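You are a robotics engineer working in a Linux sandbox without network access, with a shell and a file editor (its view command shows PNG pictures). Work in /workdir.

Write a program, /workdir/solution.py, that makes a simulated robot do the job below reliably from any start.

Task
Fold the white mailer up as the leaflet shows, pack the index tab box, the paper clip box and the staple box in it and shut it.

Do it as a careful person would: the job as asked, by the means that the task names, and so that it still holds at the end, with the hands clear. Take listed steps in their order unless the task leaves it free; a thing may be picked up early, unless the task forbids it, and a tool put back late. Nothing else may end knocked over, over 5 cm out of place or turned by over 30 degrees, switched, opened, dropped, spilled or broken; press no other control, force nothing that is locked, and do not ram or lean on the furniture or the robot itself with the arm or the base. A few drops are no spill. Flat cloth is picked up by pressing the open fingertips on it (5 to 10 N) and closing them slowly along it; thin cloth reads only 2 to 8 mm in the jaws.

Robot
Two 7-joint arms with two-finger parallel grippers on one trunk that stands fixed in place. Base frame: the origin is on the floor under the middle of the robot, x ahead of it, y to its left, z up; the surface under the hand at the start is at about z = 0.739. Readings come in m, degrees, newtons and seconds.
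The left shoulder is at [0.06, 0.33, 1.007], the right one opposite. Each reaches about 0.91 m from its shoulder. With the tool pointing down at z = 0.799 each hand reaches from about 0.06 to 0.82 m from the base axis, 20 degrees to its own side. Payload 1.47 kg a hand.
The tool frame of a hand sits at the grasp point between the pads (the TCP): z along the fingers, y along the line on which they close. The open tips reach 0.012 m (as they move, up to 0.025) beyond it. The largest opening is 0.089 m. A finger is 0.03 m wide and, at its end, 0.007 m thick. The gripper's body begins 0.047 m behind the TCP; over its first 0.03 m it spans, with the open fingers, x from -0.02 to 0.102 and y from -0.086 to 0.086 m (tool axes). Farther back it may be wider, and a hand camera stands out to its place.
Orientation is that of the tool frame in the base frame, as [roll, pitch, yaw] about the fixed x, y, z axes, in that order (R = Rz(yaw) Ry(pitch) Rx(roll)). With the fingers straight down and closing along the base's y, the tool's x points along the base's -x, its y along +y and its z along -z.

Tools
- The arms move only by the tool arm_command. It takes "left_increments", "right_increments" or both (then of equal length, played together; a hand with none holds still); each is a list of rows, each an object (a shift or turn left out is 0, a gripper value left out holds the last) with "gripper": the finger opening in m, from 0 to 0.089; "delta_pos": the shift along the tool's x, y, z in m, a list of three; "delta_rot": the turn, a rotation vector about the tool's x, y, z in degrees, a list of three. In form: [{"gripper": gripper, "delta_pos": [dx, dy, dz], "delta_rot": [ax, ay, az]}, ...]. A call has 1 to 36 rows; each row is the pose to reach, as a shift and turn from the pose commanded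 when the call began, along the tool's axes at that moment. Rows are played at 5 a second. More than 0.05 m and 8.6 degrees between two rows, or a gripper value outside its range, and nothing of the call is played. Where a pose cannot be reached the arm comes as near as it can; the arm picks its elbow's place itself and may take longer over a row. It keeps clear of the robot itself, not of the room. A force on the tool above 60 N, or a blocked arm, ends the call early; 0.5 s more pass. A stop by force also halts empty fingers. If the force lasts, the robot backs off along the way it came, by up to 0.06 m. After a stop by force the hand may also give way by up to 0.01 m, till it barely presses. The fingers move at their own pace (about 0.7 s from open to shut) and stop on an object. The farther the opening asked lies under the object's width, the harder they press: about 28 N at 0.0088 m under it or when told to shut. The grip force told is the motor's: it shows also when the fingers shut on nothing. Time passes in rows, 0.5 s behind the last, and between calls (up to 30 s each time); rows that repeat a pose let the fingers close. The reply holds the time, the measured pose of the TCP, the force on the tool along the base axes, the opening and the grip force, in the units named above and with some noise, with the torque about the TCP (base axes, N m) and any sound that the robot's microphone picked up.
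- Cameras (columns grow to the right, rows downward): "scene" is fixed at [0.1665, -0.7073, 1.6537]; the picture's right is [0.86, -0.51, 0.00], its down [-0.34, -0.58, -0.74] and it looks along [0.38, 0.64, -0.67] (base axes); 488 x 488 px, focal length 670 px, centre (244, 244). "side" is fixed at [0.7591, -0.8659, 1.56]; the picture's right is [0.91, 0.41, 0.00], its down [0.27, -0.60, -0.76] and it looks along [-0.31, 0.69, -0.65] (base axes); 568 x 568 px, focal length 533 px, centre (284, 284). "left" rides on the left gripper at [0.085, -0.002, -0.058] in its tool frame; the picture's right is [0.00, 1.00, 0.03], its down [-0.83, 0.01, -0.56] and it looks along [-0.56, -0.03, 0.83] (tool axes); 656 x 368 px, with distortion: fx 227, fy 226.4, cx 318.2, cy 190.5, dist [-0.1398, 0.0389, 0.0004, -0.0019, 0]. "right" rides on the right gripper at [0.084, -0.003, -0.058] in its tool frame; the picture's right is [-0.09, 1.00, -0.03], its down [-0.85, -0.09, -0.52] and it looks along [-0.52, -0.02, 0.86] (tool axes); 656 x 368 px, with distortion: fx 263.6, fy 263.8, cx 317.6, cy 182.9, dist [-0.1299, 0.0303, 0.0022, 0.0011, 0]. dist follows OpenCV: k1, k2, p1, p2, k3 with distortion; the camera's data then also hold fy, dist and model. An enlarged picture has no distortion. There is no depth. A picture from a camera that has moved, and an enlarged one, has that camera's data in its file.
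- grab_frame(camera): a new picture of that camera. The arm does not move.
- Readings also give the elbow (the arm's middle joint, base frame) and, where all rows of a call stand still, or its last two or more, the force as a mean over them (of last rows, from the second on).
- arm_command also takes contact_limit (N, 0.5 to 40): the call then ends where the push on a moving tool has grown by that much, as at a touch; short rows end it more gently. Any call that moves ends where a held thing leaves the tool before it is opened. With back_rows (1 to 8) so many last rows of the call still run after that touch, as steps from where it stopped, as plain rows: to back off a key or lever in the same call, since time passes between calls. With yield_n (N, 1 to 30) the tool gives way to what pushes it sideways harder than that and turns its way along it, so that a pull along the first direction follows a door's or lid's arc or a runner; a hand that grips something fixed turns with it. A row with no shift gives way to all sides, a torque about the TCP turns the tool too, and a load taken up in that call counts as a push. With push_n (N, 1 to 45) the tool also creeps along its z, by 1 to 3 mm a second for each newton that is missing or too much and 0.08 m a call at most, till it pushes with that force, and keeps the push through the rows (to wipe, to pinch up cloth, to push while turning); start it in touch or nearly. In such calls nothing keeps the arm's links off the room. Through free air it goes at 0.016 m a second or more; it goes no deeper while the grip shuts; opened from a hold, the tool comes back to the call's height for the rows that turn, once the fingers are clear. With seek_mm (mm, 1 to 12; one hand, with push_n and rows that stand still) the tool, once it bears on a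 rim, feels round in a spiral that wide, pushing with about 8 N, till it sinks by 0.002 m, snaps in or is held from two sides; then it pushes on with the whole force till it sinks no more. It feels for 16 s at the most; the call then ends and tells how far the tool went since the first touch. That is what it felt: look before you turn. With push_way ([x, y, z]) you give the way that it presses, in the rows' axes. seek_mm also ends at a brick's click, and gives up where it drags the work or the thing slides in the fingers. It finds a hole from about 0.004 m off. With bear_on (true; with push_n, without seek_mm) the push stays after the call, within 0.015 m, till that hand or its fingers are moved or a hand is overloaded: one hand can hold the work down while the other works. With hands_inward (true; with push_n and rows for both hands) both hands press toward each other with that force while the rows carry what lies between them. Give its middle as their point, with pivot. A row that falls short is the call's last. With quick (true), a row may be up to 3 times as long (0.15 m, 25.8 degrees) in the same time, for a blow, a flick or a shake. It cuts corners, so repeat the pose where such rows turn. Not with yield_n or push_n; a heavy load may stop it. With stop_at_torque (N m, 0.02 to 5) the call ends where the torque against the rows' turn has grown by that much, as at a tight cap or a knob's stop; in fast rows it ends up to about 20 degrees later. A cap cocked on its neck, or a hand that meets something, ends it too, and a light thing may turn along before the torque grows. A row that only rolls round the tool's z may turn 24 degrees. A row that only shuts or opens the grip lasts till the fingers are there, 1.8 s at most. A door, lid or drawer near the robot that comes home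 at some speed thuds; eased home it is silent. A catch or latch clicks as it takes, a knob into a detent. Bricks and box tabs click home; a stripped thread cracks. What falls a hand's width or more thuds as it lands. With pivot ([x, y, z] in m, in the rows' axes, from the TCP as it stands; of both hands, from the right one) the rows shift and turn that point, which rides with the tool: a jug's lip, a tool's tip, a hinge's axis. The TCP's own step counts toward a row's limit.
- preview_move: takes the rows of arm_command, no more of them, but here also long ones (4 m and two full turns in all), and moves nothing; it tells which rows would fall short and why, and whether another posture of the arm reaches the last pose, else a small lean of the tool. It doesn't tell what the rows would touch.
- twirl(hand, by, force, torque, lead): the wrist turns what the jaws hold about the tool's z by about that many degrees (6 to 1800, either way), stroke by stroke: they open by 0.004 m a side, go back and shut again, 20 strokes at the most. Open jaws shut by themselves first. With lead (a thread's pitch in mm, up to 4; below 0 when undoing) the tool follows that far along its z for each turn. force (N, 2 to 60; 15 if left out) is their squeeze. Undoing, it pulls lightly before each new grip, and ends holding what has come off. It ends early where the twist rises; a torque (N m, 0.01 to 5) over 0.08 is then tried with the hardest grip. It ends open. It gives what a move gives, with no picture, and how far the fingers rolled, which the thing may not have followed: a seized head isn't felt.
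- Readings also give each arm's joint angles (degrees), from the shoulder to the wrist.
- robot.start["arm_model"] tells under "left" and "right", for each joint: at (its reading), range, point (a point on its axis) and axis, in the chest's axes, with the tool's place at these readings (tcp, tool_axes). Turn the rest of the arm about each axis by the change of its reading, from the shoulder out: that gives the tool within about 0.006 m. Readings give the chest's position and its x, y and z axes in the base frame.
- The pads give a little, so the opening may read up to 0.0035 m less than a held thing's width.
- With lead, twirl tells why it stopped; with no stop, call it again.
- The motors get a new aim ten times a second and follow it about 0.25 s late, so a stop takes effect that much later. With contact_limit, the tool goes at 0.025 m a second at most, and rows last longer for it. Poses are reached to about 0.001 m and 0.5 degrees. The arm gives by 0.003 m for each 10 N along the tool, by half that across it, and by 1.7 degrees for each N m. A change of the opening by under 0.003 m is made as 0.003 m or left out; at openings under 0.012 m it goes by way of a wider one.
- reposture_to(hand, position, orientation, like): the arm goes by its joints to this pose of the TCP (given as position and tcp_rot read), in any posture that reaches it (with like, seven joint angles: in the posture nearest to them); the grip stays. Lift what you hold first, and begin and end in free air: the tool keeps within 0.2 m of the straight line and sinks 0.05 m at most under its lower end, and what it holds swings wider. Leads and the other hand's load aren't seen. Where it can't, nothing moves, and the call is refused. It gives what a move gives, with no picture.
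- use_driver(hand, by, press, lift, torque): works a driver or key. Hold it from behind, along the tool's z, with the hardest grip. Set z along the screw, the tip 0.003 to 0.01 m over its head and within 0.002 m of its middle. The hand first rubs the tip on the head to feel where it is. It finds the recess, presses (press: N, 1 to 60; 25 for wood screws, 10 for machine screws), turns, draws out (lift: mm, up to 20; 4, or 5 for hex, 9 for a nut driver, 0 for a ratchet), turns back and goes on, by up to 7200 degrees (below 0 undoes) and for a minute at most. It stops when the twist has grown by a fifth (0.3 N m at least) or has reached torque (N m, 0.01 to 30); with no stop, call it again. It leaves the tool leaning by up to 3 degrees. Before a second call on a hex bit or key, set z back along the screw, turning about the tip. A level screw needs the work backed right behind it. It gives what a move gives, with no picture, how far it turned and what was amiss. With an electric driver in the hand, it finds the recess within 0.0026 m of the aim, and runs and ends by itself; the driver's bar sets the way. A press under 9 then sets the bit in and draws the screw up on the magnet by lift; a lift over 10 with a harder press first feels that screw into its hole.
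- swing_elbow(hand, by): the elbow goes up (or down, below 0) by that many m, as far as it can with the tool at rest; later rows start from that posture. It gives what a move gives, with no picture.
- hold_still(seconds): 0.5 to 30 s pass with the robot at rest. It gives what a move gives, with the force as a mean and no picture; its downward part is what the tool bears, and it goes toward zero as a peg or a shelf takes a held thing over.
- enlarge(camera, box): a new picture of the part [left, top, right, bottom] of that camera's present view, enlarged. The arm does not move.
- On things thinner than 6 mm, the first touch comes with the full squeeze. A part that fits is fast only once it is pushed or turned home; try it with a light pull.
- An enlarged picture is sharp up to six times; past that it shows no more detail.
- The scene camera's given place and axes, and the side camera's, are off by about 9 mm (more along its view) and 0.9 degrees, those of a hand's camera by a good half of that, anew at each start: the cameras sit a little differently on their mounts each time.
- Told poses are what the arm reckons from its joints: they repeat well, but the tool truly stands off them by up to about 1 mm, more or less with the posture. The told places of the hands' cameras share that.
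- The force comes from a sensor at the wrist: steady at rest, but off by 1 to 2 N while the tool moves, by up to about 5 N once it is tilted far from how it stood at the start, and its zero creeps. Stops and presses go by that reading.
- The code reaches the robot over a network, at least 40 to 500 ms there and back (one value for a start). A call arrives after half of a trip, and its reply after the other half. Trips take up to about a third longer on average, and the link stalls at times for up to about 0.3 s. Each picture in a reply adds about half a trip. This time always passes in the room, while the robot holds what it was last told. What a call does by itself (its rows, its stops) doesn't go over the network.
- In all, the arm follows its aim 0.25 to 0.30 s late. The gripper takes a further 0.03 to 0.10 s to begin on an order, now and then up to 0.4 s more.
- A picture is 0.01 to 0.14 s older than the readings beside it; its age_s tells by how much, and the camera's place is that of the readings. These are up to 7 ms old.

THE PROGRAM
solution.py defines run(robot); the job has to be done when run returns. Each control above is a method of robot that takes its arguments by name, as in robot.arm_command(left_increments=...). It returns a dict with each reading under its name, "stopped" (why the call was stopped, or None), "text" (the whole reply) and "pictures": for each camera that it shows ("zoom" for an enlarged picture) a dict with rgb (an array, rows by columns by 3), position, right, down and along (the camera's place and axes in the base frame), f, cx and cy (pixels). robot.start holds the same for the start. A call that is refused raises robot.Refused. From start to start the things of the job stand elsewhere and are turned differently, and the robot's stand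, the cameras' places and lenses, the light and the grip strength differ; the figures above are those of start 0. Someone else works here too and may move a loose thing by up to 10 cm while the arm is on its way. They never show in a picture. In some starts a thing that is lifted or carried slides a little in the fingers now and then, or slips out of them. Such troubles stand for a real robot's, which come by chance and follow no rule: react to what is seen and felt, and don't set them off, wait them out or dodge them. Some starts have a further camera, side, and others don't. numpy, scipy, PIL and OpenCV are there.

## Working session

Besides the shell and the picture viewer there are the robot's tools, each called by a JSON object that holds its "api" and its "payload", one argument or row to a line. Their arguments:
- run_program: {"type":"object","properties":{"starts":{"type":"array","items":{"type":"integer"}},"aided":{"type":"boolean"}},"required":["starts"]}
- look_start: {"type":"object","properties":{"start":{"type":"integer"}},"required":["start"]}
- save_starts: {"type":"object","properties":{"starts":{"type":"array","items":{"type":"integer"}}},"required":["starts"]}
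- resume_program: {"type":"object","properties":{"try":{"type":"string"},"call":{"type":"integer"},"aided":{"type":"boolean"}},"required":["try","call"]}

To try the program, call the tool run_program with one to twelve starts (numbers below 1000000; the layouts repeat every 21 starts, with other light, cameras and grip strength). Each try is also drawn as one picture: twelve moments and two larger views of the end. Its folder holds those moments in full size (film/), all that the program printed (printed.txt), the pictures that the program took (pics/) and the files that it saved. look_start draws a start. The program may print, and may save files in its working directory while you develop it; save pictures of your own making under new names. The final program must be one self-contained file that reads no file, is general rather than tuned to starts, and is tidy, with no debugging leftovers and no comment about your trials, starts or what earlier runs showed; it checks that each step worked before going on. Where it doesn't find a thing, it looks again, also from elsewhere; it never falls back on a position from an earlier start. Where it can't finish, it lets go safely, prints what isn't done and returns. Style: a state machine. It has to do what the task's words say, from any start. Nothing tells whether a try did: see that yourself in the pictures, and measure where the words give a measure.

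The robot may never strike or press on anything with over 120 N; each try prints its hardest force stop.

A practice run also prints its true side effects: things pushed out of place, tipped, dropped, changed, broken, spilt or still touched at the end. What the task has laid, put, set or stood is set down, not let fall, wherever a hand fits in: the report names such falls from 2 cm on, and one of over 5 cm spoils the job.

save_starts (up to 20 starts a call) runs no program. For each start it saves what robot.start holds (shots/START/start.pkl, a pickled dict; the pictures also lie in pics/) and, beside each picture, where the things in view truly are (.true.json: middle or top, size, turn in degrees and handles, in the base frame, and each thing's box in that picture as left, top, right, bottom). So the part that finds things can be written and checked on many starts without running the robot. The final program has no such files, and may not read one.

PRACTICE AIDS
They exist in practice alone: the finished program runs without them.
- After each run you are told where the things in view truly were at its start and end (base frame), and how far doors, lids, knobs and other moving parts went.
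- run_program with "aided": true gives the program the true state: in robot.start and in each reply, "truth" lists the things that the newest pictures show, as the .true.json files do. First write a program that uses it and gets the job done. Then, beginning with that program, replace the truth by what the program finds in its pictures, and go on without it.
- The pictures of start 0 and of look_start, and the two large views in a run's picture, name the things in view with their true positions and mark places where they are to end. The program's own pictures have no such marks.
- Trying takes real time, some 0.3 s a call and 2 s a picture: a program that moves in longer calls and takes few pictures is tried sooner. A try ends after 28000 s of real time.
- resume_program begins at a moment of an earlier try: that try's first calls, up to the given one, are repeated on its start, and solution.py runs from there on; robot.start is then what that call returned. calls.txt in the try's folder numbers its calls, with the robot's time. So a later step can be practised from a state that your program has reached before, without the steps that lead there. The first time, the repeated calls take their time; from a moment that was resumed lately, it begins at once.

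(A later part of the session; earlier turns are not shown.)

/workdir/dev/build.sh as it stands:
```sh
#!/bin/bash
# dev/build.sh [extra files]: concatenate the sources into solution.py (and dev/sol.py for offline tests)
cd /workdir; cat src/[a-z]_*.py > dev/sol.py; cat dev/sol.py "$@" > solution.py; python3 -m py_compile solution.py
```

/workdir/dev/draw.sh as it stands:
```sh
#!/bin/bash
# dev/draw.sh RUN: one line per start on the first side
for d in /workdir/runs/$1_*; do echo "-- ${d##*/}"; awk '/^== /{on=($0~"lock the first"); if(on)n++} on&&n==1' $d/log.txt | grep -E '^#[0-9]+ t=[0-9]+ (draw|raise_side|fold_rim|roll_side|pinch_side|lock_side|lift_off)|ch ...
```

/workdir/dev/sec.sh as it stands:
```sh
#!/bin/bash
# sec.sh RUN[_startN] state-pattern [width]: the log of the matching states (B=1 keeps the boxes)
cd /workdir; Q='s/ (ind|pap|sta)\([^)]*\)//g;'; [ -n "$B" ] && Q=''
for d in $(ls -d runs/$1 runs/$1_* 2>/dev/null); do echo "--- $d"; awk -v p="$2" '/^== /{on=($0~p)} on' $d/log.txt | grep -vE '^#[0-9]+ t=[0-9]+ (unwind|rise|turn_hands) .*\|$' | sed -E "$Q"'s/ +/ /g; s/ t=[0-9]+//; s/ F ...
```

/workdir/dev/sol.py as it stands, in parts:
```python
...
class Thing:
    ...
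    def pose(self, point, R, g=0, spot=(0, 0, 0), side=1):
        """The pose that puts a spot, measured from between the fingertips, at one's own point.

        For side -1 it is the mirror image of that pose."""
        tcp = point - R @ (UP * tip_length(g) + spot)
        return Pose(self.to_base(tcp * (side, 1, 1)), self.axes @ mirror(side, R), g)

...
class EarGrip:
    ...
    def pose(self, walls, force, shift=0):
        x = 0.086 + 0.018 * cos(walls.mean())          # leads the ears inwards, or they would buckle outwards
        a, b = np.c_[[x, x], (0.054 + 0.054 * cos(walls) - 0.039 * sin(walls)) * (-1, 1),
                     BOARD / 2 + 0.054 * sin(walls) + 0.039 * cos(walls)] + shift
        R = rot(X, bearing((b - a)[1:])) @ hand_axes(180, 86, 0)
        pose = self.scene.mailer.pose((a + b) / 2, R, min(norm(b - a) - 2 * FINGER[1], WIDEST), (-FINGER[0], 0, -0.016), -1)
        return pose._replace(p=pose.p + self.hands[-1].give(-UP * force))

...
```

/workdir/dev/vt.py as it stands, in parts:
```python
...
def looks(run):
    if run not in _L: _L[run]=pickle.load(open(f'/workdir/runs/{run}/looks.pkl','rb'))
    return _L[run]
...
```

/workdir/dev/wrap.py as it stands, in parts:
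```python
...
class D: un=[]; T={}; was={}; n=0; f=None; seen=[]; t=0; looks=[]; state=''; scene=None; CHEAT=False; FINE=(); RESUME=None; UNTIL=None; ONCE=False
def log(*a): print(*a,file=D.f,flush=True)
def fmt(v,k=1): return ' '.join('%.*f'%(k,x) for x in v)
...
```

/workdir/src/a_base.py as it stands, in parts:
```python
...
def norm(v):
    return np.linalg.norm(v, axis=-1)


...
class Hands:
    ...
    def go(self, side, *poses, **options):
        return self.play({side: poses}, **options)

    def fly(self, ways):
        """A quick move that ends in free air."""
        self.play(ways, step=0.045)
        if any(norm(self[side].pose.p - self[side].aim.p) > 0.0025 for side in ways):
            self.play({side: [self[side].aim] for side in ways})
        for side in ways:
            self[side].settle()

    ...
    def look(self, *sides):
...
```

```bash
cd /workdir && dev/sec.sh 103_start163 'fold the (back|front)' 170 | grep -E 'sweep|check|wait'; dev/sec.sh 103_start163 'ears' 150 | grep -E 'fold_ears|check' | sed -E 's/ (o|r|i)[+-]=-?[0-9.]+//g'; dev/sec.sh 103_start163 'lock the first' 170 | head -50
```

```text
#228 sweep_wall R(112.2 221.1 9.1)
#229 sweep_wall R(20.8 15.9 34.1) F(-2 4 11) | x=538 y=-7 be+=-3 lid=9 back=138
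#230 wait | be+=-8 back=140 be-=-8
#231 sweep_wall R(111.4 114.3 132.8) | be+=-1 back=82
#232 sweep_wall R(111.9 114.7 232.7)
 check back=82/82 lid=8/8
#236 sweep_wall R(30.3 -134.3 8.4)
#237 sweep_wall R(30.2 -18.9 36.8) F(-0 -5 8) | x=532 fe+=-3 front=138
#238 wait | fe-=-7 fe+=-7 front=140
#239 sweep_wall R(30.7 -83.9 51.7) | fe-=-1 fe+=-1 front=83
#240 sweep_wall R(30.4 -83.9 96.5)
 check front=83/83
#247 fold_ears R(-85.9 -17.2 16.4) F(-2 -0 -1) | fe-=117.8 fe+=-0.9 be+=-0.7 be-=-0.7 front=85.1
#250 fold_ears R(-55.2 -35.5 11.5) | fe-=172.0 front=77.7 be+=-0.7 fe+=-0.9 be-=-0.7 back=81.9
#251 fold_ears R(-130.4 0.2 64.8) | be+=-0.7 fe+=-0.9 fe-=89.1 be-=-0.7
#255 fold_ears R(-85.1 16.5 19.0) F(-2 -0 -1) | be-=129.6 fe-=89.1 be+=-0.7 fe+=-0.9 back=78.9
#258 fold_ears R(-55.0 36.0 11.4) | be-=171.8 fe-=89.1 back=70.8 fe+=-0.9 be+=-0.7
#259 fold_ears R(-129.6 0.8 64.8) | fe+=-0.9 fe-=89.1 be-=92.6 be+=-0.7
#260 fold_ears R(-210.0 -69.5 119.2) | fe+=-0.9 be+=-0.7 fe-=89.1 front=77.4 back=70.8
 check front=77/77 back=70/71 fe-=89/89 be-=92/93
#273 fold_ears L(84.7 -17.2 20.8) F(2 -0 -1) | fe+=123.7 fe-=89.1 be-=92.5 be+=-0.7 front=82.8
#276 fold_ears L(54.5 -35.4 12.0) | fe+=172.0 front=76.6 fe-=89.1 be-=92.5 be+=-0.7 back=70.8
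#277 fold_ears L(129.3 0.2 64.9) | fe+=89.6 fe-=89.1 be-=92.5 be+=-0.7
#281 fold_ears L(84.7 17.9 22.3) F(2 -1 -1) | be+=130.1 fe+=89.6 fe-=89.1 be-=92.5
#284 fold_ears L(54.4 37.8 12.4) | be+=170.5 fe+=89.6 back=71.9 fe-=89.1 be-=92.5
#285 fold_ears L(129.6 -0.0 65.5) | fe+=89.6 fe-=89.1 be+=88.9 be-=92.5
#286 fold_ears L(209.1 -69.7 119.7) | fe-=89.1 be-=92.5 fe+=89.6 front=76.4 back=71.9
 check front=77/76 back=71/72 fe+=90/90 be+=89/89
--- runs/103_start163
== lock the first side call 288
#289 approach L(208.7 -25.3 22.3) o60.0
 look42 0.79 err(0.2 0.3 -0.1) 
#292 feel_desk L(208.9 -25.2 5.7) o60.0
#293 feel_desk L(208.8 -25.1 3.6) o60.0
#294 feel_desk L(208.7 -24.6 3.1) o60.0
#295 feel_desk L(208.2 -25.3 2.0) o60.0
#296 feel_desk L(209.2 -25.3 1.9) o60.0
#297 feel_desk L(209.1 -25.5 1.9) o60.3
#298 pry L(201.0 -25.2 1.9) F(4 1 2) o60.9/3
#299 pry L(199.5 -25.6 1.7) F(8 -1 0) o61.5/4
#300 pry L(199.0 -25.3 1.7) F(8 -1 0) o61.5/4
#301 pry L(198.7 -25.3 2.9) F(8 -0 -0) o61.5/4
#302 pry L(196.4 -25.2 17.8) F(8 -1 1) o61.5/4 | y=-12 r+=7 i+=7
#303 pry L(192.5 -25.8 28.5) F(8 0 2) o61.5/4 | r+=11 i+=12
#304 pry L(170.0 -25.5 56.8) F(6 1 5) o61.5/3 | i+=42
#305 pry L(210.2 -25.0 59.3) o60.0 | r+=1 i+=17
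 look43 0.82 err(0.8 0.4 0.5) 
 check i+=19/17
#308 lift_off R(-142.2 2.0 32.6) | x=542
#309 approach R(-73.9 3.1 91.2) o53.1
 look44 0.80 err(-0.2 -0.0 0.4) 
#312 draw R(-75.2 1.9 76.1) F(-2 -1 23) o51.9 | back=75
 look45 0.80 err(-0.1 -0.2 0.4) 
 check front=77/77 back=74/75
#315 draw R(-75.7 1.9 69.9) F(-2 -0 15) o43.5 | x=540 y=-7 back=88 be-=80 fe-=78 front=87
 look46 0.71 err(1.5 -3.6 0.1) be+=85/89 w-=-10/-0
 check front=89/87 back=87/88
#318 draw R(-76.9 1.7 71.2) F(-2 -1 13) o57.6 | y=-3 yaw=89 back=85 be-=73 fe-=70
 look47 0.73 err(2.0 -1.8 0.6) be-=68/72 w-=-10/-0
 check front=84/87 back=85/85
#321 draw R(-78.7 2.1 70.6) F(-2 0 11) o64.5 | x=537 y=8 o-=5 be-=67 fe-=64 r+=2 i+=21
 LOOK48 FAILED
 CHECK FAILED the mailer is not seen as it should be
!! FAILURE lock the first side : the mailer is not seen as it should be
#324 let_go L(211.1 -36.5 166.3) o85.2 | i+=18 front=81
#325 let_go R(-156.4 3.1 106.1) o88.8 | x=514 y=2 yaw=94 o-=0 be-=73 fe-=51
#332 study L(208.9 -70.3 120.2) R(-209.7 -71.0 120.3)
 look49 0.81 err(0.3 0.4 0.5) front=67/81 back=79/84
== lock the first side call 334
#335 approach R(-146.6 0.0 26.2) | back=81 front=67
 look50 0.83 err(0.2 0.4 0.5) w-=4/-0
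#338 hold_down R(-145.4 -0.5 5.9)
#339 bear_down R(-145.4 -0.5 5.7) F(1 1 43)
#340 hold_side_panel L(208.8 -70.5 120.6)
#341 lift_off R(-144.1 -0.3 34.4)
#342 approach R(-74.0 -6.7 90.8) o54.0
 look51 0.78 err(-0.4 1.1 -0.4) 
#345 draw R(-76.3 -5.7 69.1) F(-1 -1 12) o54.0 | x=503 y=-1 back=92 fe-=45
```

```bash
cd /workdir && for s in 149 78 82; do dev/sec.sh 103_start$s 'fold the (back|front)' 170 | grep -E 'wait|check'; dev/sec.sh 103_start$s 'ears' 150 | grep -E 'check'; done; dev/draw.sh 103 420; dev/sec.sh 103_start82 'lock the (first|other)' 190 | grep -vE 'feel_desk|pry' | head -75 | tail -58
```

```text
#222 wait | be+=-21 back=145 be-=-21
 check back=85/86 lid=8/6
#230 wait | be-=-9 fe+=-18 fe-=-18 front=145
 check front=85/86
 check front=78/79 back=76/76 fe-=92/90 be-=90/90
 check front=75/75 back=71/71 fe+=90/91 be+=90/90
#487 wait | be-=-22 back=146 be+=-22
 check back=84/86 lid=6/2
#495 wait | fe-=-19 front=145 fe+=-19
 check front=85/86
 check front=78/78 back=75/76 fe-=89/89 be-=87/88
 check front=71/72 back=72/72 fe+=90/89 be+=89/89
#266 wait | be-=-15 back=143 be+=-15
 check back=86/85 lid=9/11
#274 wait | fe-=-12 front=142 fe+=-12
 check front=84/84
 check front=78/79 back=75/76 fe-=89/89 be-=87/88
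 check front=76/76 back=72/72 fe+=89/89 be+=90/89
-- 103_start149
lift_off F(-0 -0 0) ;draw F(-1 -2 24) b=74; check f=75 b=74;draw F(-3 -1 22) b=80 be-=88 fe-=89 f=80; check f=80 b=81;raise r+=6; check f=81 b=82;draw F(-3 -1 19) be-=90 fe-=90; check f=86 b=86;draw F(-3 -1 20) ; check f=86 b=86;draw F(-2 -0 19) be-=92 fe-=92; check f=88 b=89;fold_rim r+=33;fold_rim r+=94;fold_rim r+=47 b=90 f=88;roll r+=78;roll r+=97;roll STOP r+=99;roll F(-2 -1 18) be-=95;pinch r+=87;pinch r+=79;pi

-- 103_start163
lift_off F(-0 0 -0) ;draw F(-2 -1 23) b=75; check f=77 b=74;draw F(-2 -0 15) y=-7 b=88 be-=80 fe-=78 f=87; check f=89 b=87;draw F(-2 -1 13) y=-3 b=85 be-=73 fe-=70; check f=84 b=85;draw F(-2 0 11) y=8 o-=5 be-=67 fe-=64 r+=2;

-- 103_start78
lift_off F(0 0 0) ;draw F(-3 -0 23) be-=86 b=75; check f=71 b=75;draw F(-4 0 20) fe-=86 f=80 b=82; check f=81 b=81;raise be-=84;raise fe-=84 r+=6; check f=82 b=83;draw F(-4 -1 17) ; check f=86 b=87;fold_rim fe-=86 r+=35;fold_rim r+=88;fold_rim f=86 b=87 r+=44;roll r+=79;roll STOP r+=98;roll F(-2 0 17) fe-=88 be-=86;pinch r+=78;pinch r+=70;pinch r+=76;lock r+=78;lock CLICK fe-=85 be-=83 r+=95;lift_off F(-1 0 -1) ;

-- 103_start82
lift_off F(-1 -1 -1) ;draw F(-3 -2 22) fe-=86 f=79 be-=85 b=78; check f=80 b=78;raise fe-=79 f=83 be-=78 b=82;raise y=-2 fe-=75 be-=69 r+=5; check f=87 b=85;draw F(-3 -2 14) y=1 fe-=73; check f=87 b=87;fold_rim fe-=75 r+=32;fold_rim r+=93;fold_rim r+=46;roll b=87;roll be-=67 r+=80;roll STOP fe-=76 f=86 be-=71 r+=98;roll F(-3 -3 15) ;pinch be-=69;pinch f=87 be-=68 r+=72;pinch CLICK r+=80;pinch fe-=74 be-=66;lock r+=95

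 check front=87/83 back=85/82
#380 draw R(-78.4 0.6 70.8) F(-3 -2 14) o51.6 | y=1 fe-=73 i+=23 o+=90
 look56 0.77 err(0.2 -0.7 -0.4) front=87/83 back=87/82 tuck=4/-0 r-=8/0 i-=-6/0
 check front=87/83 back=87/82
#383 fold_rim L(80.9 -17.2 79.5) F(6 0 4) | x=543 yaw=88 fe-=75 i+=34 r+=32
#384 fold_rim L(69.4 -15.3 62.1) F(0 1 6) | i+=28 r+=93
#385 fold_rim L(179.6 -14.3 62.0) | i+=18 r+=46 o+=51
#386 roll_side L(202.7 -14.3 46.0) o55.2 | back=87
#387 roll_side L(68.2 -14.8 49.3) F(5 0 2) o56.0/3 | be-=67 i+=28 r+=80 o+=90
#388 roll_side L(72.6 -15.6 34.1) o44.0/2 stopped in row 2 (left hand): the held thing left the tool | x=545 fe-=76 front=86 be-=71 i+=34 r+=98
#389 roll_side R(-80.6 -0.0 71.6) F(-3 -3 15) o51.6
#390 roll_side L(73.1 -15.7 34.2) F(2 -1 3) o44.0/2
#391 roll_side L(82.3 -15.7 24.5) F(2 -0 5) o26.0/3 | i+=60
#392 pinch_side L(80.2 -12.1 9.3) o34.0/1 | be-=69
#393 pinch_side L(92.4 -12.3 9.6) F(3 1 3) o9.6/27 | front=87 be-=68 i+=108 r+=72
#394 pinch_side L(90.7 -12.1 9.2) F(2 -0 1) o13.6/1 heard: click, click | i+=99 r+=80
#395 pinch_side L(82.3 -12.6 83.4) o50.0 | fe-=74 be-=66
 look57 0.78 err(-0.5 0.1 0.5) be+=77/90 r-=7/0 i-=-8/0
#398 lock_side L(87.8 -12.7 72.2)
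#399 lock_side L(87.8 -11.5 67.7) F(-0 2 29) | i+=86 r+=95
#400 lock_side L(88.5 -12.3 85.7) | y=3
#401 lift_off R(-81.3 2.2 99.8) F(0 -2 -1) o49.6 | y=7 yaw=85 fe-=70 be-=68 lid=10
#402 release R(-141.4 1.8 100.0) F(0 -2 -1) o49.6
== lock the other side call 402
#403 approach L(94.2 -15.6 85.4)
 look58 0.81 err(0.4 1.4 -0.1) r-=9/0 i-=-6/0
#406 approach L(93.9 -14.7 85.9)
 look59 0.80 err(0.4 1.8 -0.1) r-=10/0 i-=-7/0
#409 hold_wall L(88.0 -15.2 75.2)
#410 hold_wall L(88.3 -14.4 69.1) F(-0 1 28)
#411 spread_ears R(-115.1 0.2 28.7) F(-0 -2 -2) o9.6 | be-=70
#412 spread_ears R(-150.5 -0.0 70.1) F(-0 -2 -2) o19.6 | be-=91
#413 approach R(-209.3 -25.1 22.8) o60.0 | fe-=92
 look60 0.74 err(1.2 3.6 -0.8) fe-=83/92 be-=87/91 r-=10/0 i-=-7/0
 look61 0.75 err(0.7 1.5 -0.4) fe-=87/92 be-=87/91
 check i-=19/18
#431 raise_side R(-271.0 -14.5 31.3) F(-0 -1 -2)
#432 raise_side R(-76.5 -15.9 125.0) F(-0 -1 -2) stopped in row 24 (left hand): the force on the tool passed its limit at 99 N (the readings are from after the stop) | x=547 y=81 yaw=87 r-=8
!! FAILURE lock the other side : an arm was stopped: stopped in row 24 (left hand): the force on the tool passed its limit at 99 N (the readings are from after the stop); the commanded pose 
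#433 let_go R(-123.6 -24.8 204.5) F(-0 -2 -2) | y=79
#434 let_go L(145.3 -11.4 138.2)
#435 rise L(145.5 -11.0 264.1) R(-123.2 -25.7 262.1) F(-0 -2 -2) | r-=2 i-=18
#441 study L(211.1 -70.5 119.9) R(-209.4 -70.1 119.8) F(-0 -2 -2)
 look62 0.82 err(0.3 0.3 0.4) fe-=84/91 o-=18/1
== lock the other side call 443
#444 approach L(93.6 -15.9 85.6)
 look63 0.80 err(0.4 1.2 0.3) o-=18/1
#447 hold_wall L(89.0 -15.4 74.1)
#448 hold_wall L(88.7 -15.1 69.2) F(-0 1 29)
#449 raise_side R(-270.2 -13.1 30.9) F(-0 -2 -2)
#450 raise_side R(-118.0 -27.8 96.7) F(-30 -4 7) | x=558 y=107 yaw=89 o-=51 r-=8 i-=30 fe+=91 be+=91
 look64 0.79 err(0.6 0.4 0.2) fe-=86/91 r-=15/8 i-=23/30
 CHECK FAILED the panel ('outer', -1) stands at 48 degrees
!! FAILURE lock the other side : the panel ('outer', -1) stands at 48 degrees
#453 let_go R(-194.1 -17.9 176.0) F(-0 -2 -2) | x=555 y=91 i-=18 r+=94 fe+=90 be+=90
#454 let_go L(111.1 -11.1 144.4) | x=552 y=89 r-=1
#461 study L(209.0 -69.5 120.4) R(-210.1 -70.6 120.5) F(-1 -2 -2) | o-=23
 look65 0.82 err(0.5 -0.0 0.3) fe-=84/91 o-=17/23 r-=9/1
```

View /workdir/runs/103_start82/film.png

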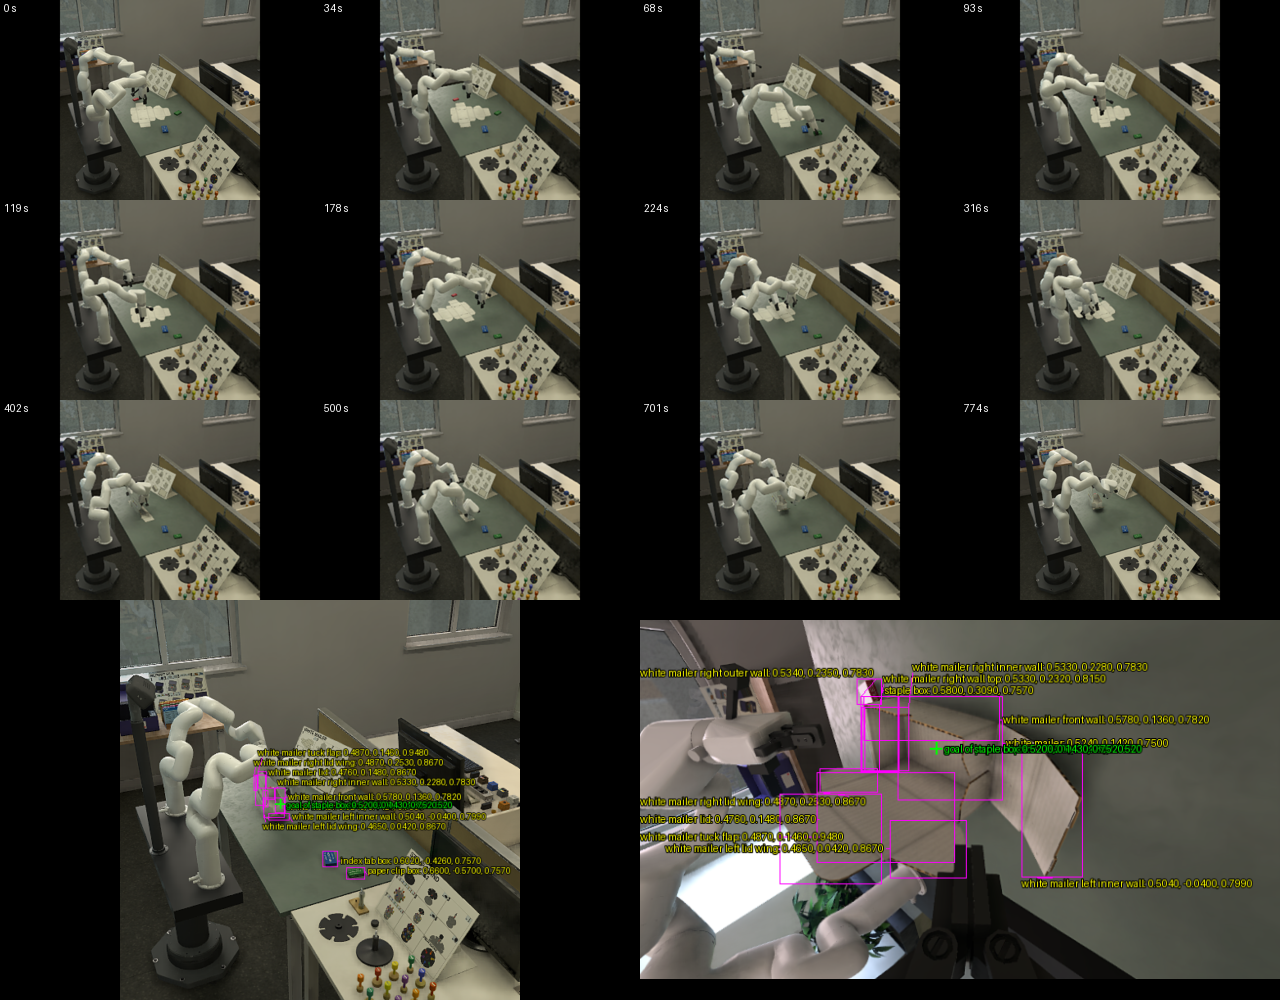

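```bash
cd /workdir && ls runs/103_start82/film; awk '/^== /{on=($0~"lock the other"); if(on)n++} on&&n==1' runs/103_start82/log.txt | sed -E 's/ (ind|pap|sta)\([^)]*\)//g' | grep -v feel_desk | cut -c1-170 | sed -n 8,26p; dev/sec.sh 103_start149 'lock the other' | grep -E 'spread|raise|hold_wall'
```

```text
00_0s.png
01_34s.png
02_68s.png
03_93s.png
04_119s.png
05_178s.png
06_224s.png
07_316s.png
08_402s.png
09_500s.png
10_701s.png
11_774s.png
#411 t=602 spread_ears R(-115.1 0.2 28.7) F(-0 -2 -2) o9.6  | be-=70
#412 t=605 spread_ears R(-150.5 -0.0 70.1) F(-0 -2 -2) o19.6  | be-=91
#413 t=609 approach R(-209.3 -25.1 22.8) F(-1 -1 -0) o60.0  | fe-=92
  look60 0.74 err(1.2 3.6 -0.8) fe-=83/92 be-=87/91 r-=10/0 i-=-7/0
#421 t=616 pry R(-203.8 -24.8 2.3) F(-7 0 3) o61.2/4  |
#422 t=617 pry R(-200.8 -24.8 2.1) F(-9 -1 2) o61.6/5  | y=11
#423 t=618 pry R(-200.8 -24.8 2.1) F(-9 -1 2) o61.6/4  |
#424 t=618 pry R(-200.2 -24.3 3.1) F(-8 -2 -0) o61.2/4  |
#425 t=620 pry R(-197.6 -25.1 18.1) F(-8 -2 1) o61.2/4  | y=13 r-=8 i-=8
#426 t=621 pry R(-193.8 -25.1 28.6) F(-9 -2 2) o61.6/4  | r-=12 i-=12
#427 t=622 pry R(-170.7 -25.0 57.1) F(-6 -2 4) o61.2/3  | r-=14 i-=43
#428 t=624 pry R(-211.6 -24.8 60.1) F(-1 -1 -1) o60.0  | r-=2 i-=18
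  look61 0.75 err(0.7 1.5 -0.4) fe-=87/92 be-=87/91
  check i-=19/18
#431 t=628 raise_side R(-271.0 -14.5 31.3) F(-0 -1 -2)  |
#432 t=633 raise_side R(-76.5 -15.9 125.0) F(-0 -1 -2) stopped in row 24 (left hand): the force on the tool passed its limit at 99 N (the readings are from after the stop
!! FAILURE lock the other side : an arm was stopped: stopped in row 24 (left hand): the force on the tool passed its limit at 99 N (the readings are from after the stop);
#433 t=637 let_go R(-123.6 -24.8 204.5) F(-0 -2 -2)  | y=79
#434 t=640 let_go L(145.3 -11.4 138.2) F(1 0 1)  |
#385 hold_wall L(88.5 -15.6 74.4)
#386 hold_wall L(88.9 -14.1 69.1) F(-0 1 27)
#387 spread_ears R(-115.6 -0.5 28.2) o10.4
#388 spread_ears R(-149.1 -0.2 69.6) o19.7 | fe-=93
#410 raise_side R(-269.5 -14.2 31.5)
#411 raise_side R(-94.8 -14.3 91.7) | i-=31 r-=6 o-=86
```

```bash
cd /workdir && cat > /tmp/v.py <<'E'
import pickle,cv2,numpy as np,sys
L=pickle.load(open('/workdir/runs/103_start82/looks.pkl','rb'))
ims=[]
for i in (59,60,64):
    row=[]
    for p,m,h in L[i]['views']:
        im=cv2.imdecode(p['rgb'],1)[:,:,::-1]; row.append(im)
    ims.append(np.hstack(row))
cv2.imwrite('/tmp/v.png',np.vstack(ims))
E
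dev/py /tmp/v.py; sed -n 1,100p src/c_model.py
```

```text
# ---------------------------------------------------------------- the things

BOARD = 0.003
SPACING = 0.004                         # between the points that stand for an edge
BOX_SIZES = {'index tab box': (0.090, 0.050, 0.016), 'paper clip box': (0.070, 0.046, 0.017),
             'staple box': (0.066, 0.038, 0.016)}
BOX_HUES = {'index tab box': (-0.3, 0.95), 'paper clip box': (-0.75, -0.65), 'staple box': (0.7, 0)}


def along_edges(corners):
    """Points along a line through the corners, and the line's direction at each."""
    points, ways = [], []
    for a, b in zip(corners, corners[1:]):
        count = max(1, int(norm(b - a) / SPACING))
        points += [a + (b - a) * (i + 0.5) / count for i in range(count)]
        ways += [unit(b - a)] * count
    return np.array(points), np.array(ways)


class Panel:
    """A panel of the flat blank. Its corners, in mm, begin with the two ends of its hinge."""

    def __init__(self, parent, corners):
        corners = np.c_[corners, np.zeros(len(corners))] / 1000
        if np.cross(corners[1] - corners[0], corners[2] - corners[1])[2] < 0:
            corners = np.roll(corners[::-1], 2, axis=0)
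        self.parent, self.corners = parent, corners
        self.hull = ConvexHull(corners[:, :2]).equations
        self.crease = along_edges(corners[:2])
        self.cut = along_edges(np.roll(corners, -1, axis=0))

    def covers(self, points, margin=0):
        return (points[:, :2] @ self.hull[:, :2].T + self.hull[:, 2]).max(axis=1) < margin


def lay_out_blank():
    def across(parent, *half):
        other = [(-x, y) for x, y in half]
        return Panel(parent, other[:1] + list(half) + other[:0:-1])

    panels = {'base': across(None, (93, 54), (93, -54)),
              'front': across('base', (90.5, -54), (90.5, -119), (10, -119), (8.7, -113.3), (3, -109)),
              'back': across('base', (90.5, 54), (90.5, 119.5)),
              'lid': across('back', (82.5, 119.5), (82.5, 223.3)),
              'tuck': across('lid', (77, 223.3), (77, 266), (73.5, 275), (68.5, 279.7), (60, 283))}
    for side in SIDES:
        ear = np.array([(90.5, 118), (90.5, 56.5), (141, 56.5), (141, 101), (116, 116)])
        for name, parent, corners in (
                ('front ear', 'front', ear * (1, -1)),
                ('back ear', 'back', ear),
                ('outer', 'base', [(93, 55), (93, -55), (158.5, -55), (158.5, 55)]),
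                ('rim', ('outer', side), [(158.5, 52), (158.5, -52), (165, -52), (165, 52)]),
                ('inner', ('rim', side), [(165, 51.5), (165, -51.5), (229.4, -49), (229.4, 49)]),
                ('wing', 'lid', [(82.5, 217), (82.5, 121), (103, 127.5), (119, 138.7), (130.7, 152.7),
                                 (138.3, 165.5), (138.3, 197)])):
            panels[name, side] = Panel(parent, np.array(corners) * (side, 1))
    for name, panel in panels.items():
        for child in panels.values():
            if child.parent == name:
                free = ~child.covers(panel.cut[0], 0.0005)
                panel.cut = panel.cut[0][free], panel.cut[1][free]
    return panels


PANELS = lay_out_blank()


class Thing:
    """Something that stands on a level surface. Its state holds all that pictures can tell."""

    def __init__(self, x, y, z, yaw):
        self.state = dict(x=x, y=y, z=z, yaw=yaw)

    def __getitem__(self, key):
        return self.state[key]

    def altered(self, changes):
        other = copy(self)
        other.state = {**self.state, **changes}
        return other

    @property
    def origin(self):
        return np.array([self['x'], self['y'], self['z']])

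    @property
    def axes(self):
        return rot(UP, self['yaw'])

    def to_base(self, points):
        return self.origin + np.asarray(points) @ self.axes.T

    def to_own(self, points):
        return (points - self.origin) @ self.axes

    def pose(self, point, R, g=0, spot=(0, 0, 0), side=1):
        """The pose that puts a spot, measured from between the fingertips, at one's own point.
```

View /tmp/v.png

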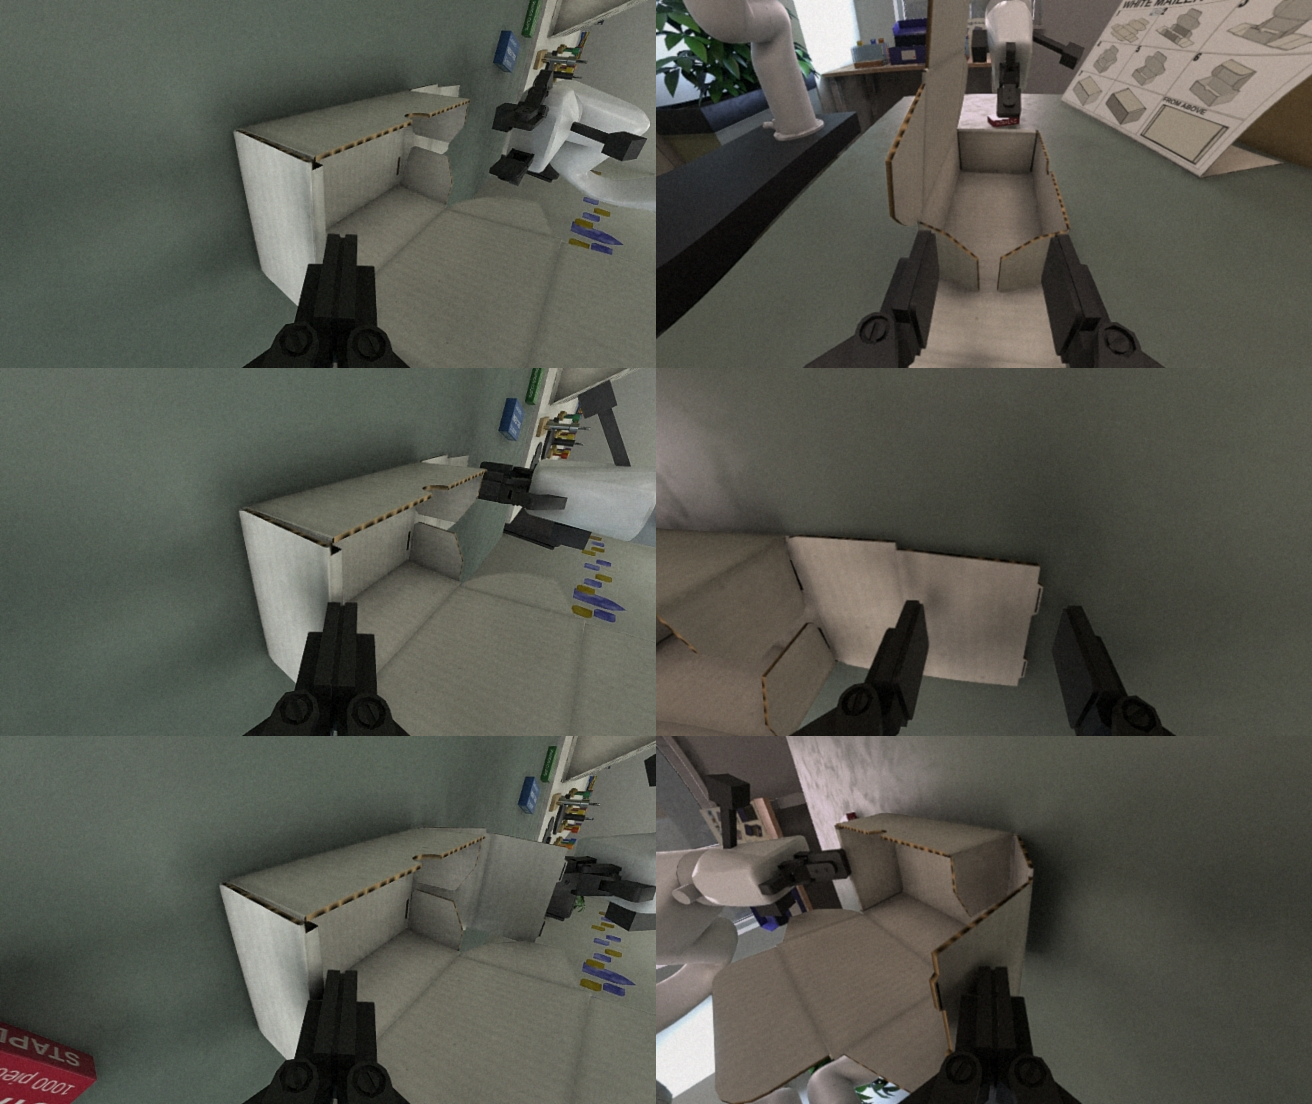

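```bash
cd /workdir && cat > /tmp/exp.py <<'E'
def raise_side(scene, hands, side):
    mailer = scene.mailer; arm=hands[side]
    at = partial(round_hinge, mailer, side, 0)
    hands.fly({side: [at(30, 0.17, g=hands[side].aim.g), at(19, 0.187), at(10, 0.18)]})
    take=hands.take
    def take2(r):
        D.r=r; return take(r)
    hands.take=take2
    for p in [at(3, 0.157), at(2.8, 0.147), at(3, 0.136), at(8.5, 0.1305), at(19, 0.127), at(29, 0.125),*(at(angle, 0.122) for angle in range(40, 101, 6))]:
        hands.go(side,p,step=0.014)
        log('   torque',fmt(np.array(D.r['right_wrist_torque'])@mailer.axes,2),'L',fmt(hands[1].force@mailer.axes),'miss',fmt((arm.pose.p-arm.aim.p)@mailer.axes*1000),'q',fmt(arm.joints,0))
        if norm(arm.force)>14: hands.look(1,-1); break
    hands.look(1,-1)
    for c in ('scene','side'):
        try: hands.robot.grab_frame(camera=c)
        except Exception: pass
    raise KeyboardInterrupt
D.RESUME=('103_start82','lock the other side'); D.ONCE=True
E
dev/build.sh dev/wrap.py /tmp/exp.py; dev/sec.sh 103_start82 'other ears' 170 | head -20
```

```text
--- runs/103_start82
== fold the other ears call 298
#299 approach R(-146.5 -0.1 27.2) F(-0 -2 -2)
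 look40 0.84 err(0.1 -0.2 -0.2) r-=8/0 i-=-4/0
#302 hold_down R(-145.6 -0.1 6.4) F(-0 -2 -0)
#303 bear_down R(-145.7 0.1 6.2) F(1 0 42)
#304 lift_off L(143.3 -0.3 34.6)
#305 hold_side_panel L(210.5 -70.7 119.3)
#306 approach L(145.0 -96.1 19.8)
 look41 0.85 err(0.4 -0.7 -0.2) r-=9/0 i-=-5/0
#309 fold_ears L(84.0 -18.0 20.4) F(2 0 1) | r-=0.5 fe+=119.1 i-=0.0 o-=-0.1 o+=0.0 r+=0.2 fe-=89.0 be-=87.5 be+=-0.6 i+=-0.0 front=85.4
 look42 0.83 err(-0.2 -0.2 0.1) r-=9/0 i-=-4/0
#312 fold_ears L(53.7 -35.6 11.2) F(0 2 1) | r-=0.5 fe+=172.0 i-=0.0 o-=-0.1 o+=0.0 front=76.7 be-=87.5 fe-=89.0 r+=0.2 be+=-0.6 back=75.5
#313 fold_ears L(129.8 0.0 65.2) | r-=0.5 i-=0.0 o-=-0.1 be-=87.5 fe-=89.0 fe+=89.5 r+=0.2 o+=0.0 be+=-0.6 i+=-0.0
#314 approach L(144.6 94.9 19.8)
 look43 0.80 err(-0.1 -0.7 -0.2) fe+=116/90 r-=10/0 i-=-5/0
#317 fold_ears L(85.0 17.6 22.5) F(3 -1 1) | r-=0.5 be+=130.1 i-=0.0 o-=3.2 o+=-0.2 fe+=89.4 r+=0.2 be-=87.4 fe-=88.9 i+=-0.0
 LOOK44 FAILED
!! FAILURE fold the other ears : the mailer is not seen as it should be
#320 let_go L(135.4 16.3 101.6) | o-=-0 be+=76
```

{"api": "resume_program", "payload": {
  "try": "103_start82",
  "call": 402,
  "aided": true
}}

```text
start 82: the program ran to its end; ended at 642 s after 47 calls; force stops 0; side effects: starter box right side is still touched; starter box right roll is still touched; starter box left inner is still touched; picture: runs/104_start82/film.png
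truly, at the start (base frame, m): white mailer middle [0.518, -0.089, 0.75], turned -105.0 degrees; index tab box middle [0.602, -0.426, 0.757], turned -107.0 degrees; white mailer inside top [0.522, -0.09, 0.752], turned -105.0 degrees; paper clip box middle [0.849, -0.23, 0.757], turned 19.0 degrees; staple box middle [0.559, 0.209, 0.757], turned 7.0 degrees; white mailer left front ear middle [0.466, 0.043, 0.75], turned to -0.0 degrees (shut 90.0, open 0.0); white mailer left outer wall middle [0.551, 0.033, 0.75], turned to -0.0 degrees (shut 90.0, open 0.0); white mailer left wall top middle [0.56, 0.067, 0.75], turned to 0.0 degrees (shut 90.0, open 0.0); white mailer front wall middle [0.435, -0.066, 0.75], turned to 0.0 degrees (shut 90.0, open 0.0); white mailer left inner wall middle [0.57, 0.101, 0.75], turned to 0.0 degrees (shut 90.0, open 0.0); white mailer left back ear middle [0.63, -0.001, 0.75], turned to 0.0 degrees (shut 90.0, open 0.0); white mailer right inner wall middle [0.466, -0.279, 0.75], turned to 0.0 degrees (shut 90.0, open 0.0); white mailer right wall top middle [0.475, -0.245, 0.75], turned to 0.0 degrees (shut 90.0, open 0.0); white mailer right outer wall middle [0.485, -0.21, 0.75], turned to -0.0 degrees (shut 90.0, open 0.0); white mailer back wall middle [0.602, -0.111, 0.75], turned to -0.0 degrees (shut 90.0, open 0.0); white mailer right front ear middle [0.406, -0.176, 0.75], turned to -0.0 degrees (shut 90.0, open 0.0)
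truly, at the end (base frame, m): white mailer middle [0.55, 0.016, 0.756], turned 86.0 degrees; index tab box middle [0.602, -0.426, 0.757], turned -107.0 degrees; white mailer inside top [0.546, 0.017, 0.757], turned 86.0 degrees; paper clip box middle [0.66, -0.57, 0.757], turned -10.0 degrees; staple box middle [0.58, 0.309, 0.757], turned 19.0 degrees; white mailer right wall top middle [0.556, 0.109, 0.815], turned to 93.6 degrees (shut 90.0, open 0.0); white mailer left inner wall middle [0.542, -0.118, 0.85], turned to 32.4 degrees (shut 90.0, open 0.0); white mailer right outer wall middle [0.556, 0.111, 0.783], turned to 90.4 degrees (shut 90.0, open 0.0); white mailer right inner wall middle [0.555, 0.104, 0.783], turned to 85.7 degrees (shut 90.0, open 0.0); white mailer right front ear middle [0.587, 0.105, 0.782], turned to 91.1 degrees (shut 90.0, open 0.0); white mailer right lid wing middle [0.508, 0.132, 0.866], turned to 0.2 degrees (shut 90.0, open 0.0); white mailer right back ear middle [0.524, 0.109, 0.782], turned to 91.1 degrees (shut 90.0, open 0.0); white mailer left wall top middle [0.542, -0.119, 0.815], turned to 9.9 degrees (shut 90.0, open 0.0); white mailer left lid wing middle [0.496, -0.08, 0.878], turned to 1.0 degrees (shut 90.0, open 0.0); white mailer left outer wall middle [0.543, -0.097, 0.787], turned to 48.4 degrees (shut 90.0, open 0.0); white mailer left front ear middle [0.576, -0.073, 0.793], turned to 91.7 degrees (shut 90.0, open 0.0)
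truly, parts that move: white mailer left front ear turns from 90 (shut) to 0 (open) degrees: -0 at the start, -11.9 to 171.9 on the way, 91.7 at the end; white mailer left outer wall turns from 90 (shut) to 0 (open) degrees: -0 at the start, -0.1 to 48.5 on the way, 48.4 at the end; white mailer left wall top turns from 90 (shut) to 0 (open) degrees: 0 at the start, 0 to 14.7 on the way, 9.9 at the end; white mailer front wall turns from 90 (shut) to 0 (open) degrees: 0 at the start, 0 to 142.2 on the way, 88 at the end; white mailer left inner wall turns from 90 (shut) to 0 (open) degrees: 0 at the start, 0 to 42.8 on the way, 32.4 at the end; white mailer left back ear turns from 90 (shut) to 0 (open) degrees: 0 at the start, -14.8 to 169.5 on the way, 90.9 at the end; white mailer right inner wall turns from 90 (shut) to 0 (open) degrees: 0 at the start, 0 to 107.9 on the way, 85.7 at the end; white mailer right wall top turns from 90 (shut) to 0 (open) degrees: 0 at the start, 0 to 98.9 on the way, 93.6 at the end
```

```bash
cd /workdir && sed -E 's/ (ind|pap|sta)\([^)]*\)//g' runs/104_start82/log.txt | grep -A1 -E 'raise_side' | tail -22 | cut -c1-150; ls runs/104_start82/pics | tail
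```

```text
#433 t=631 raise_side R(-229.4 -14.3 7.7) F(-1 -2 -2)  |
   torque 0.24 -0.21 0.17 L 3.8 0.6 27.9 miss -0.5 -0.3 0.6 q -8 29 5 116 48 54 -37
#434 t=632 raise_side R(-222.3 -13.8 19.4) F(-0 -2 -2)  | r-=5 i-=23 o-=5
   torque 0.24 -0.18 0.17 L 3.7 0.6 27.9 miss -0.2 0.2 0.1 q -7 28 6 117 48 54 -36
#435 t=633 raise_side R(-212.9 -14.0 41.1) F(-1 -2 -2)  | r-=7 i-=27 o-=11
   torque 0.24 -0.20 0.17 L 3.7 0.8 28.0 miss 0.3 0.1 -0.2 q -7 25 6 117 48 56 -33
#436 t=634 raise_side R(-202.2 -14.0 60.5) F(-1 -2 -2)  | r-=9 i-=30 o-=18
   torque 0.22 -0.18 0.15 L 3.6 0.8 27.8 miss 0.1 -0.0 -0.1 q -6 23 6 117 47 56 -30
#437 t=635 raise_side R(-186.7 -13.8 78.9) F(-1 -2 -2)  | i-=33 o-=27
   torque 0.21 -0.17 0.15 L 3.6 0.7 27.9 miss -0.2 0.3 0.5 q -5 21 7 117 47 57 -28
#438 t=636 raise_side R(-177.4 -14.0 88.1) F(-1 -2 -2)  | o-=33
   torque 0.25 -0.15 0.16 L 3.8 0.7 27.7 miss 0.4 -0.0 0.4 q -4 20 7 117 47 57 -26
#439 t=637 raise_side R(-168.0 -13.6 96.6) F(-1 -2 -2)  | o-=38
   torque 0.25 -0.19 0.18 L 3.6 0.6 27.8 miss 0.2 0.4 0.5 q -3 19 8 116 47 57 -25
#440 t=638 raise_side R(-158.1 -14.4 104.0) F(-1 -2 -2)  | o-=44
   torque 0.21 -0.17 0.14 L 3.8 0.5 27.9 miss -0.4 -0.4 0.6 q -3 18 8 116 47 57 -23
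#441 t=639 raise_side R(-147.6 -13.6 109.5) F(-3 -2 -2)  | o-=48
   torque 0.18 -0.14 0.11 L 4.0 0.7 27.9 miss -1.1 0.4 -0.1 q -2 18 8 116 47 57 -22
#442 t=640 raise_side R(-141.6 -16.7 116.7) F(-10 -2 2)  | x=548
   torque 0.23 -0.08 0.05 L 7.3 2.0 28.7 miss -6.8 -2.5 2.2 q -1 18 8 115 47 57 -20
#443 t=640 raise_side R(-134.4 -19.6 122.0) F(-16 -3 4)  | x=550 y=16
   torque 0.23 -0.05 0.04 L 13.4 1.7 28.6 miss -11.8 -5.2 3.8 q -0 18 9 114 46 56 -19
492_right.json
492_right.png
493_left.json
493_left.png
494_right.json
494_right.png
495_scene.json
495_scene.png
496_side.json
496_side.png
```

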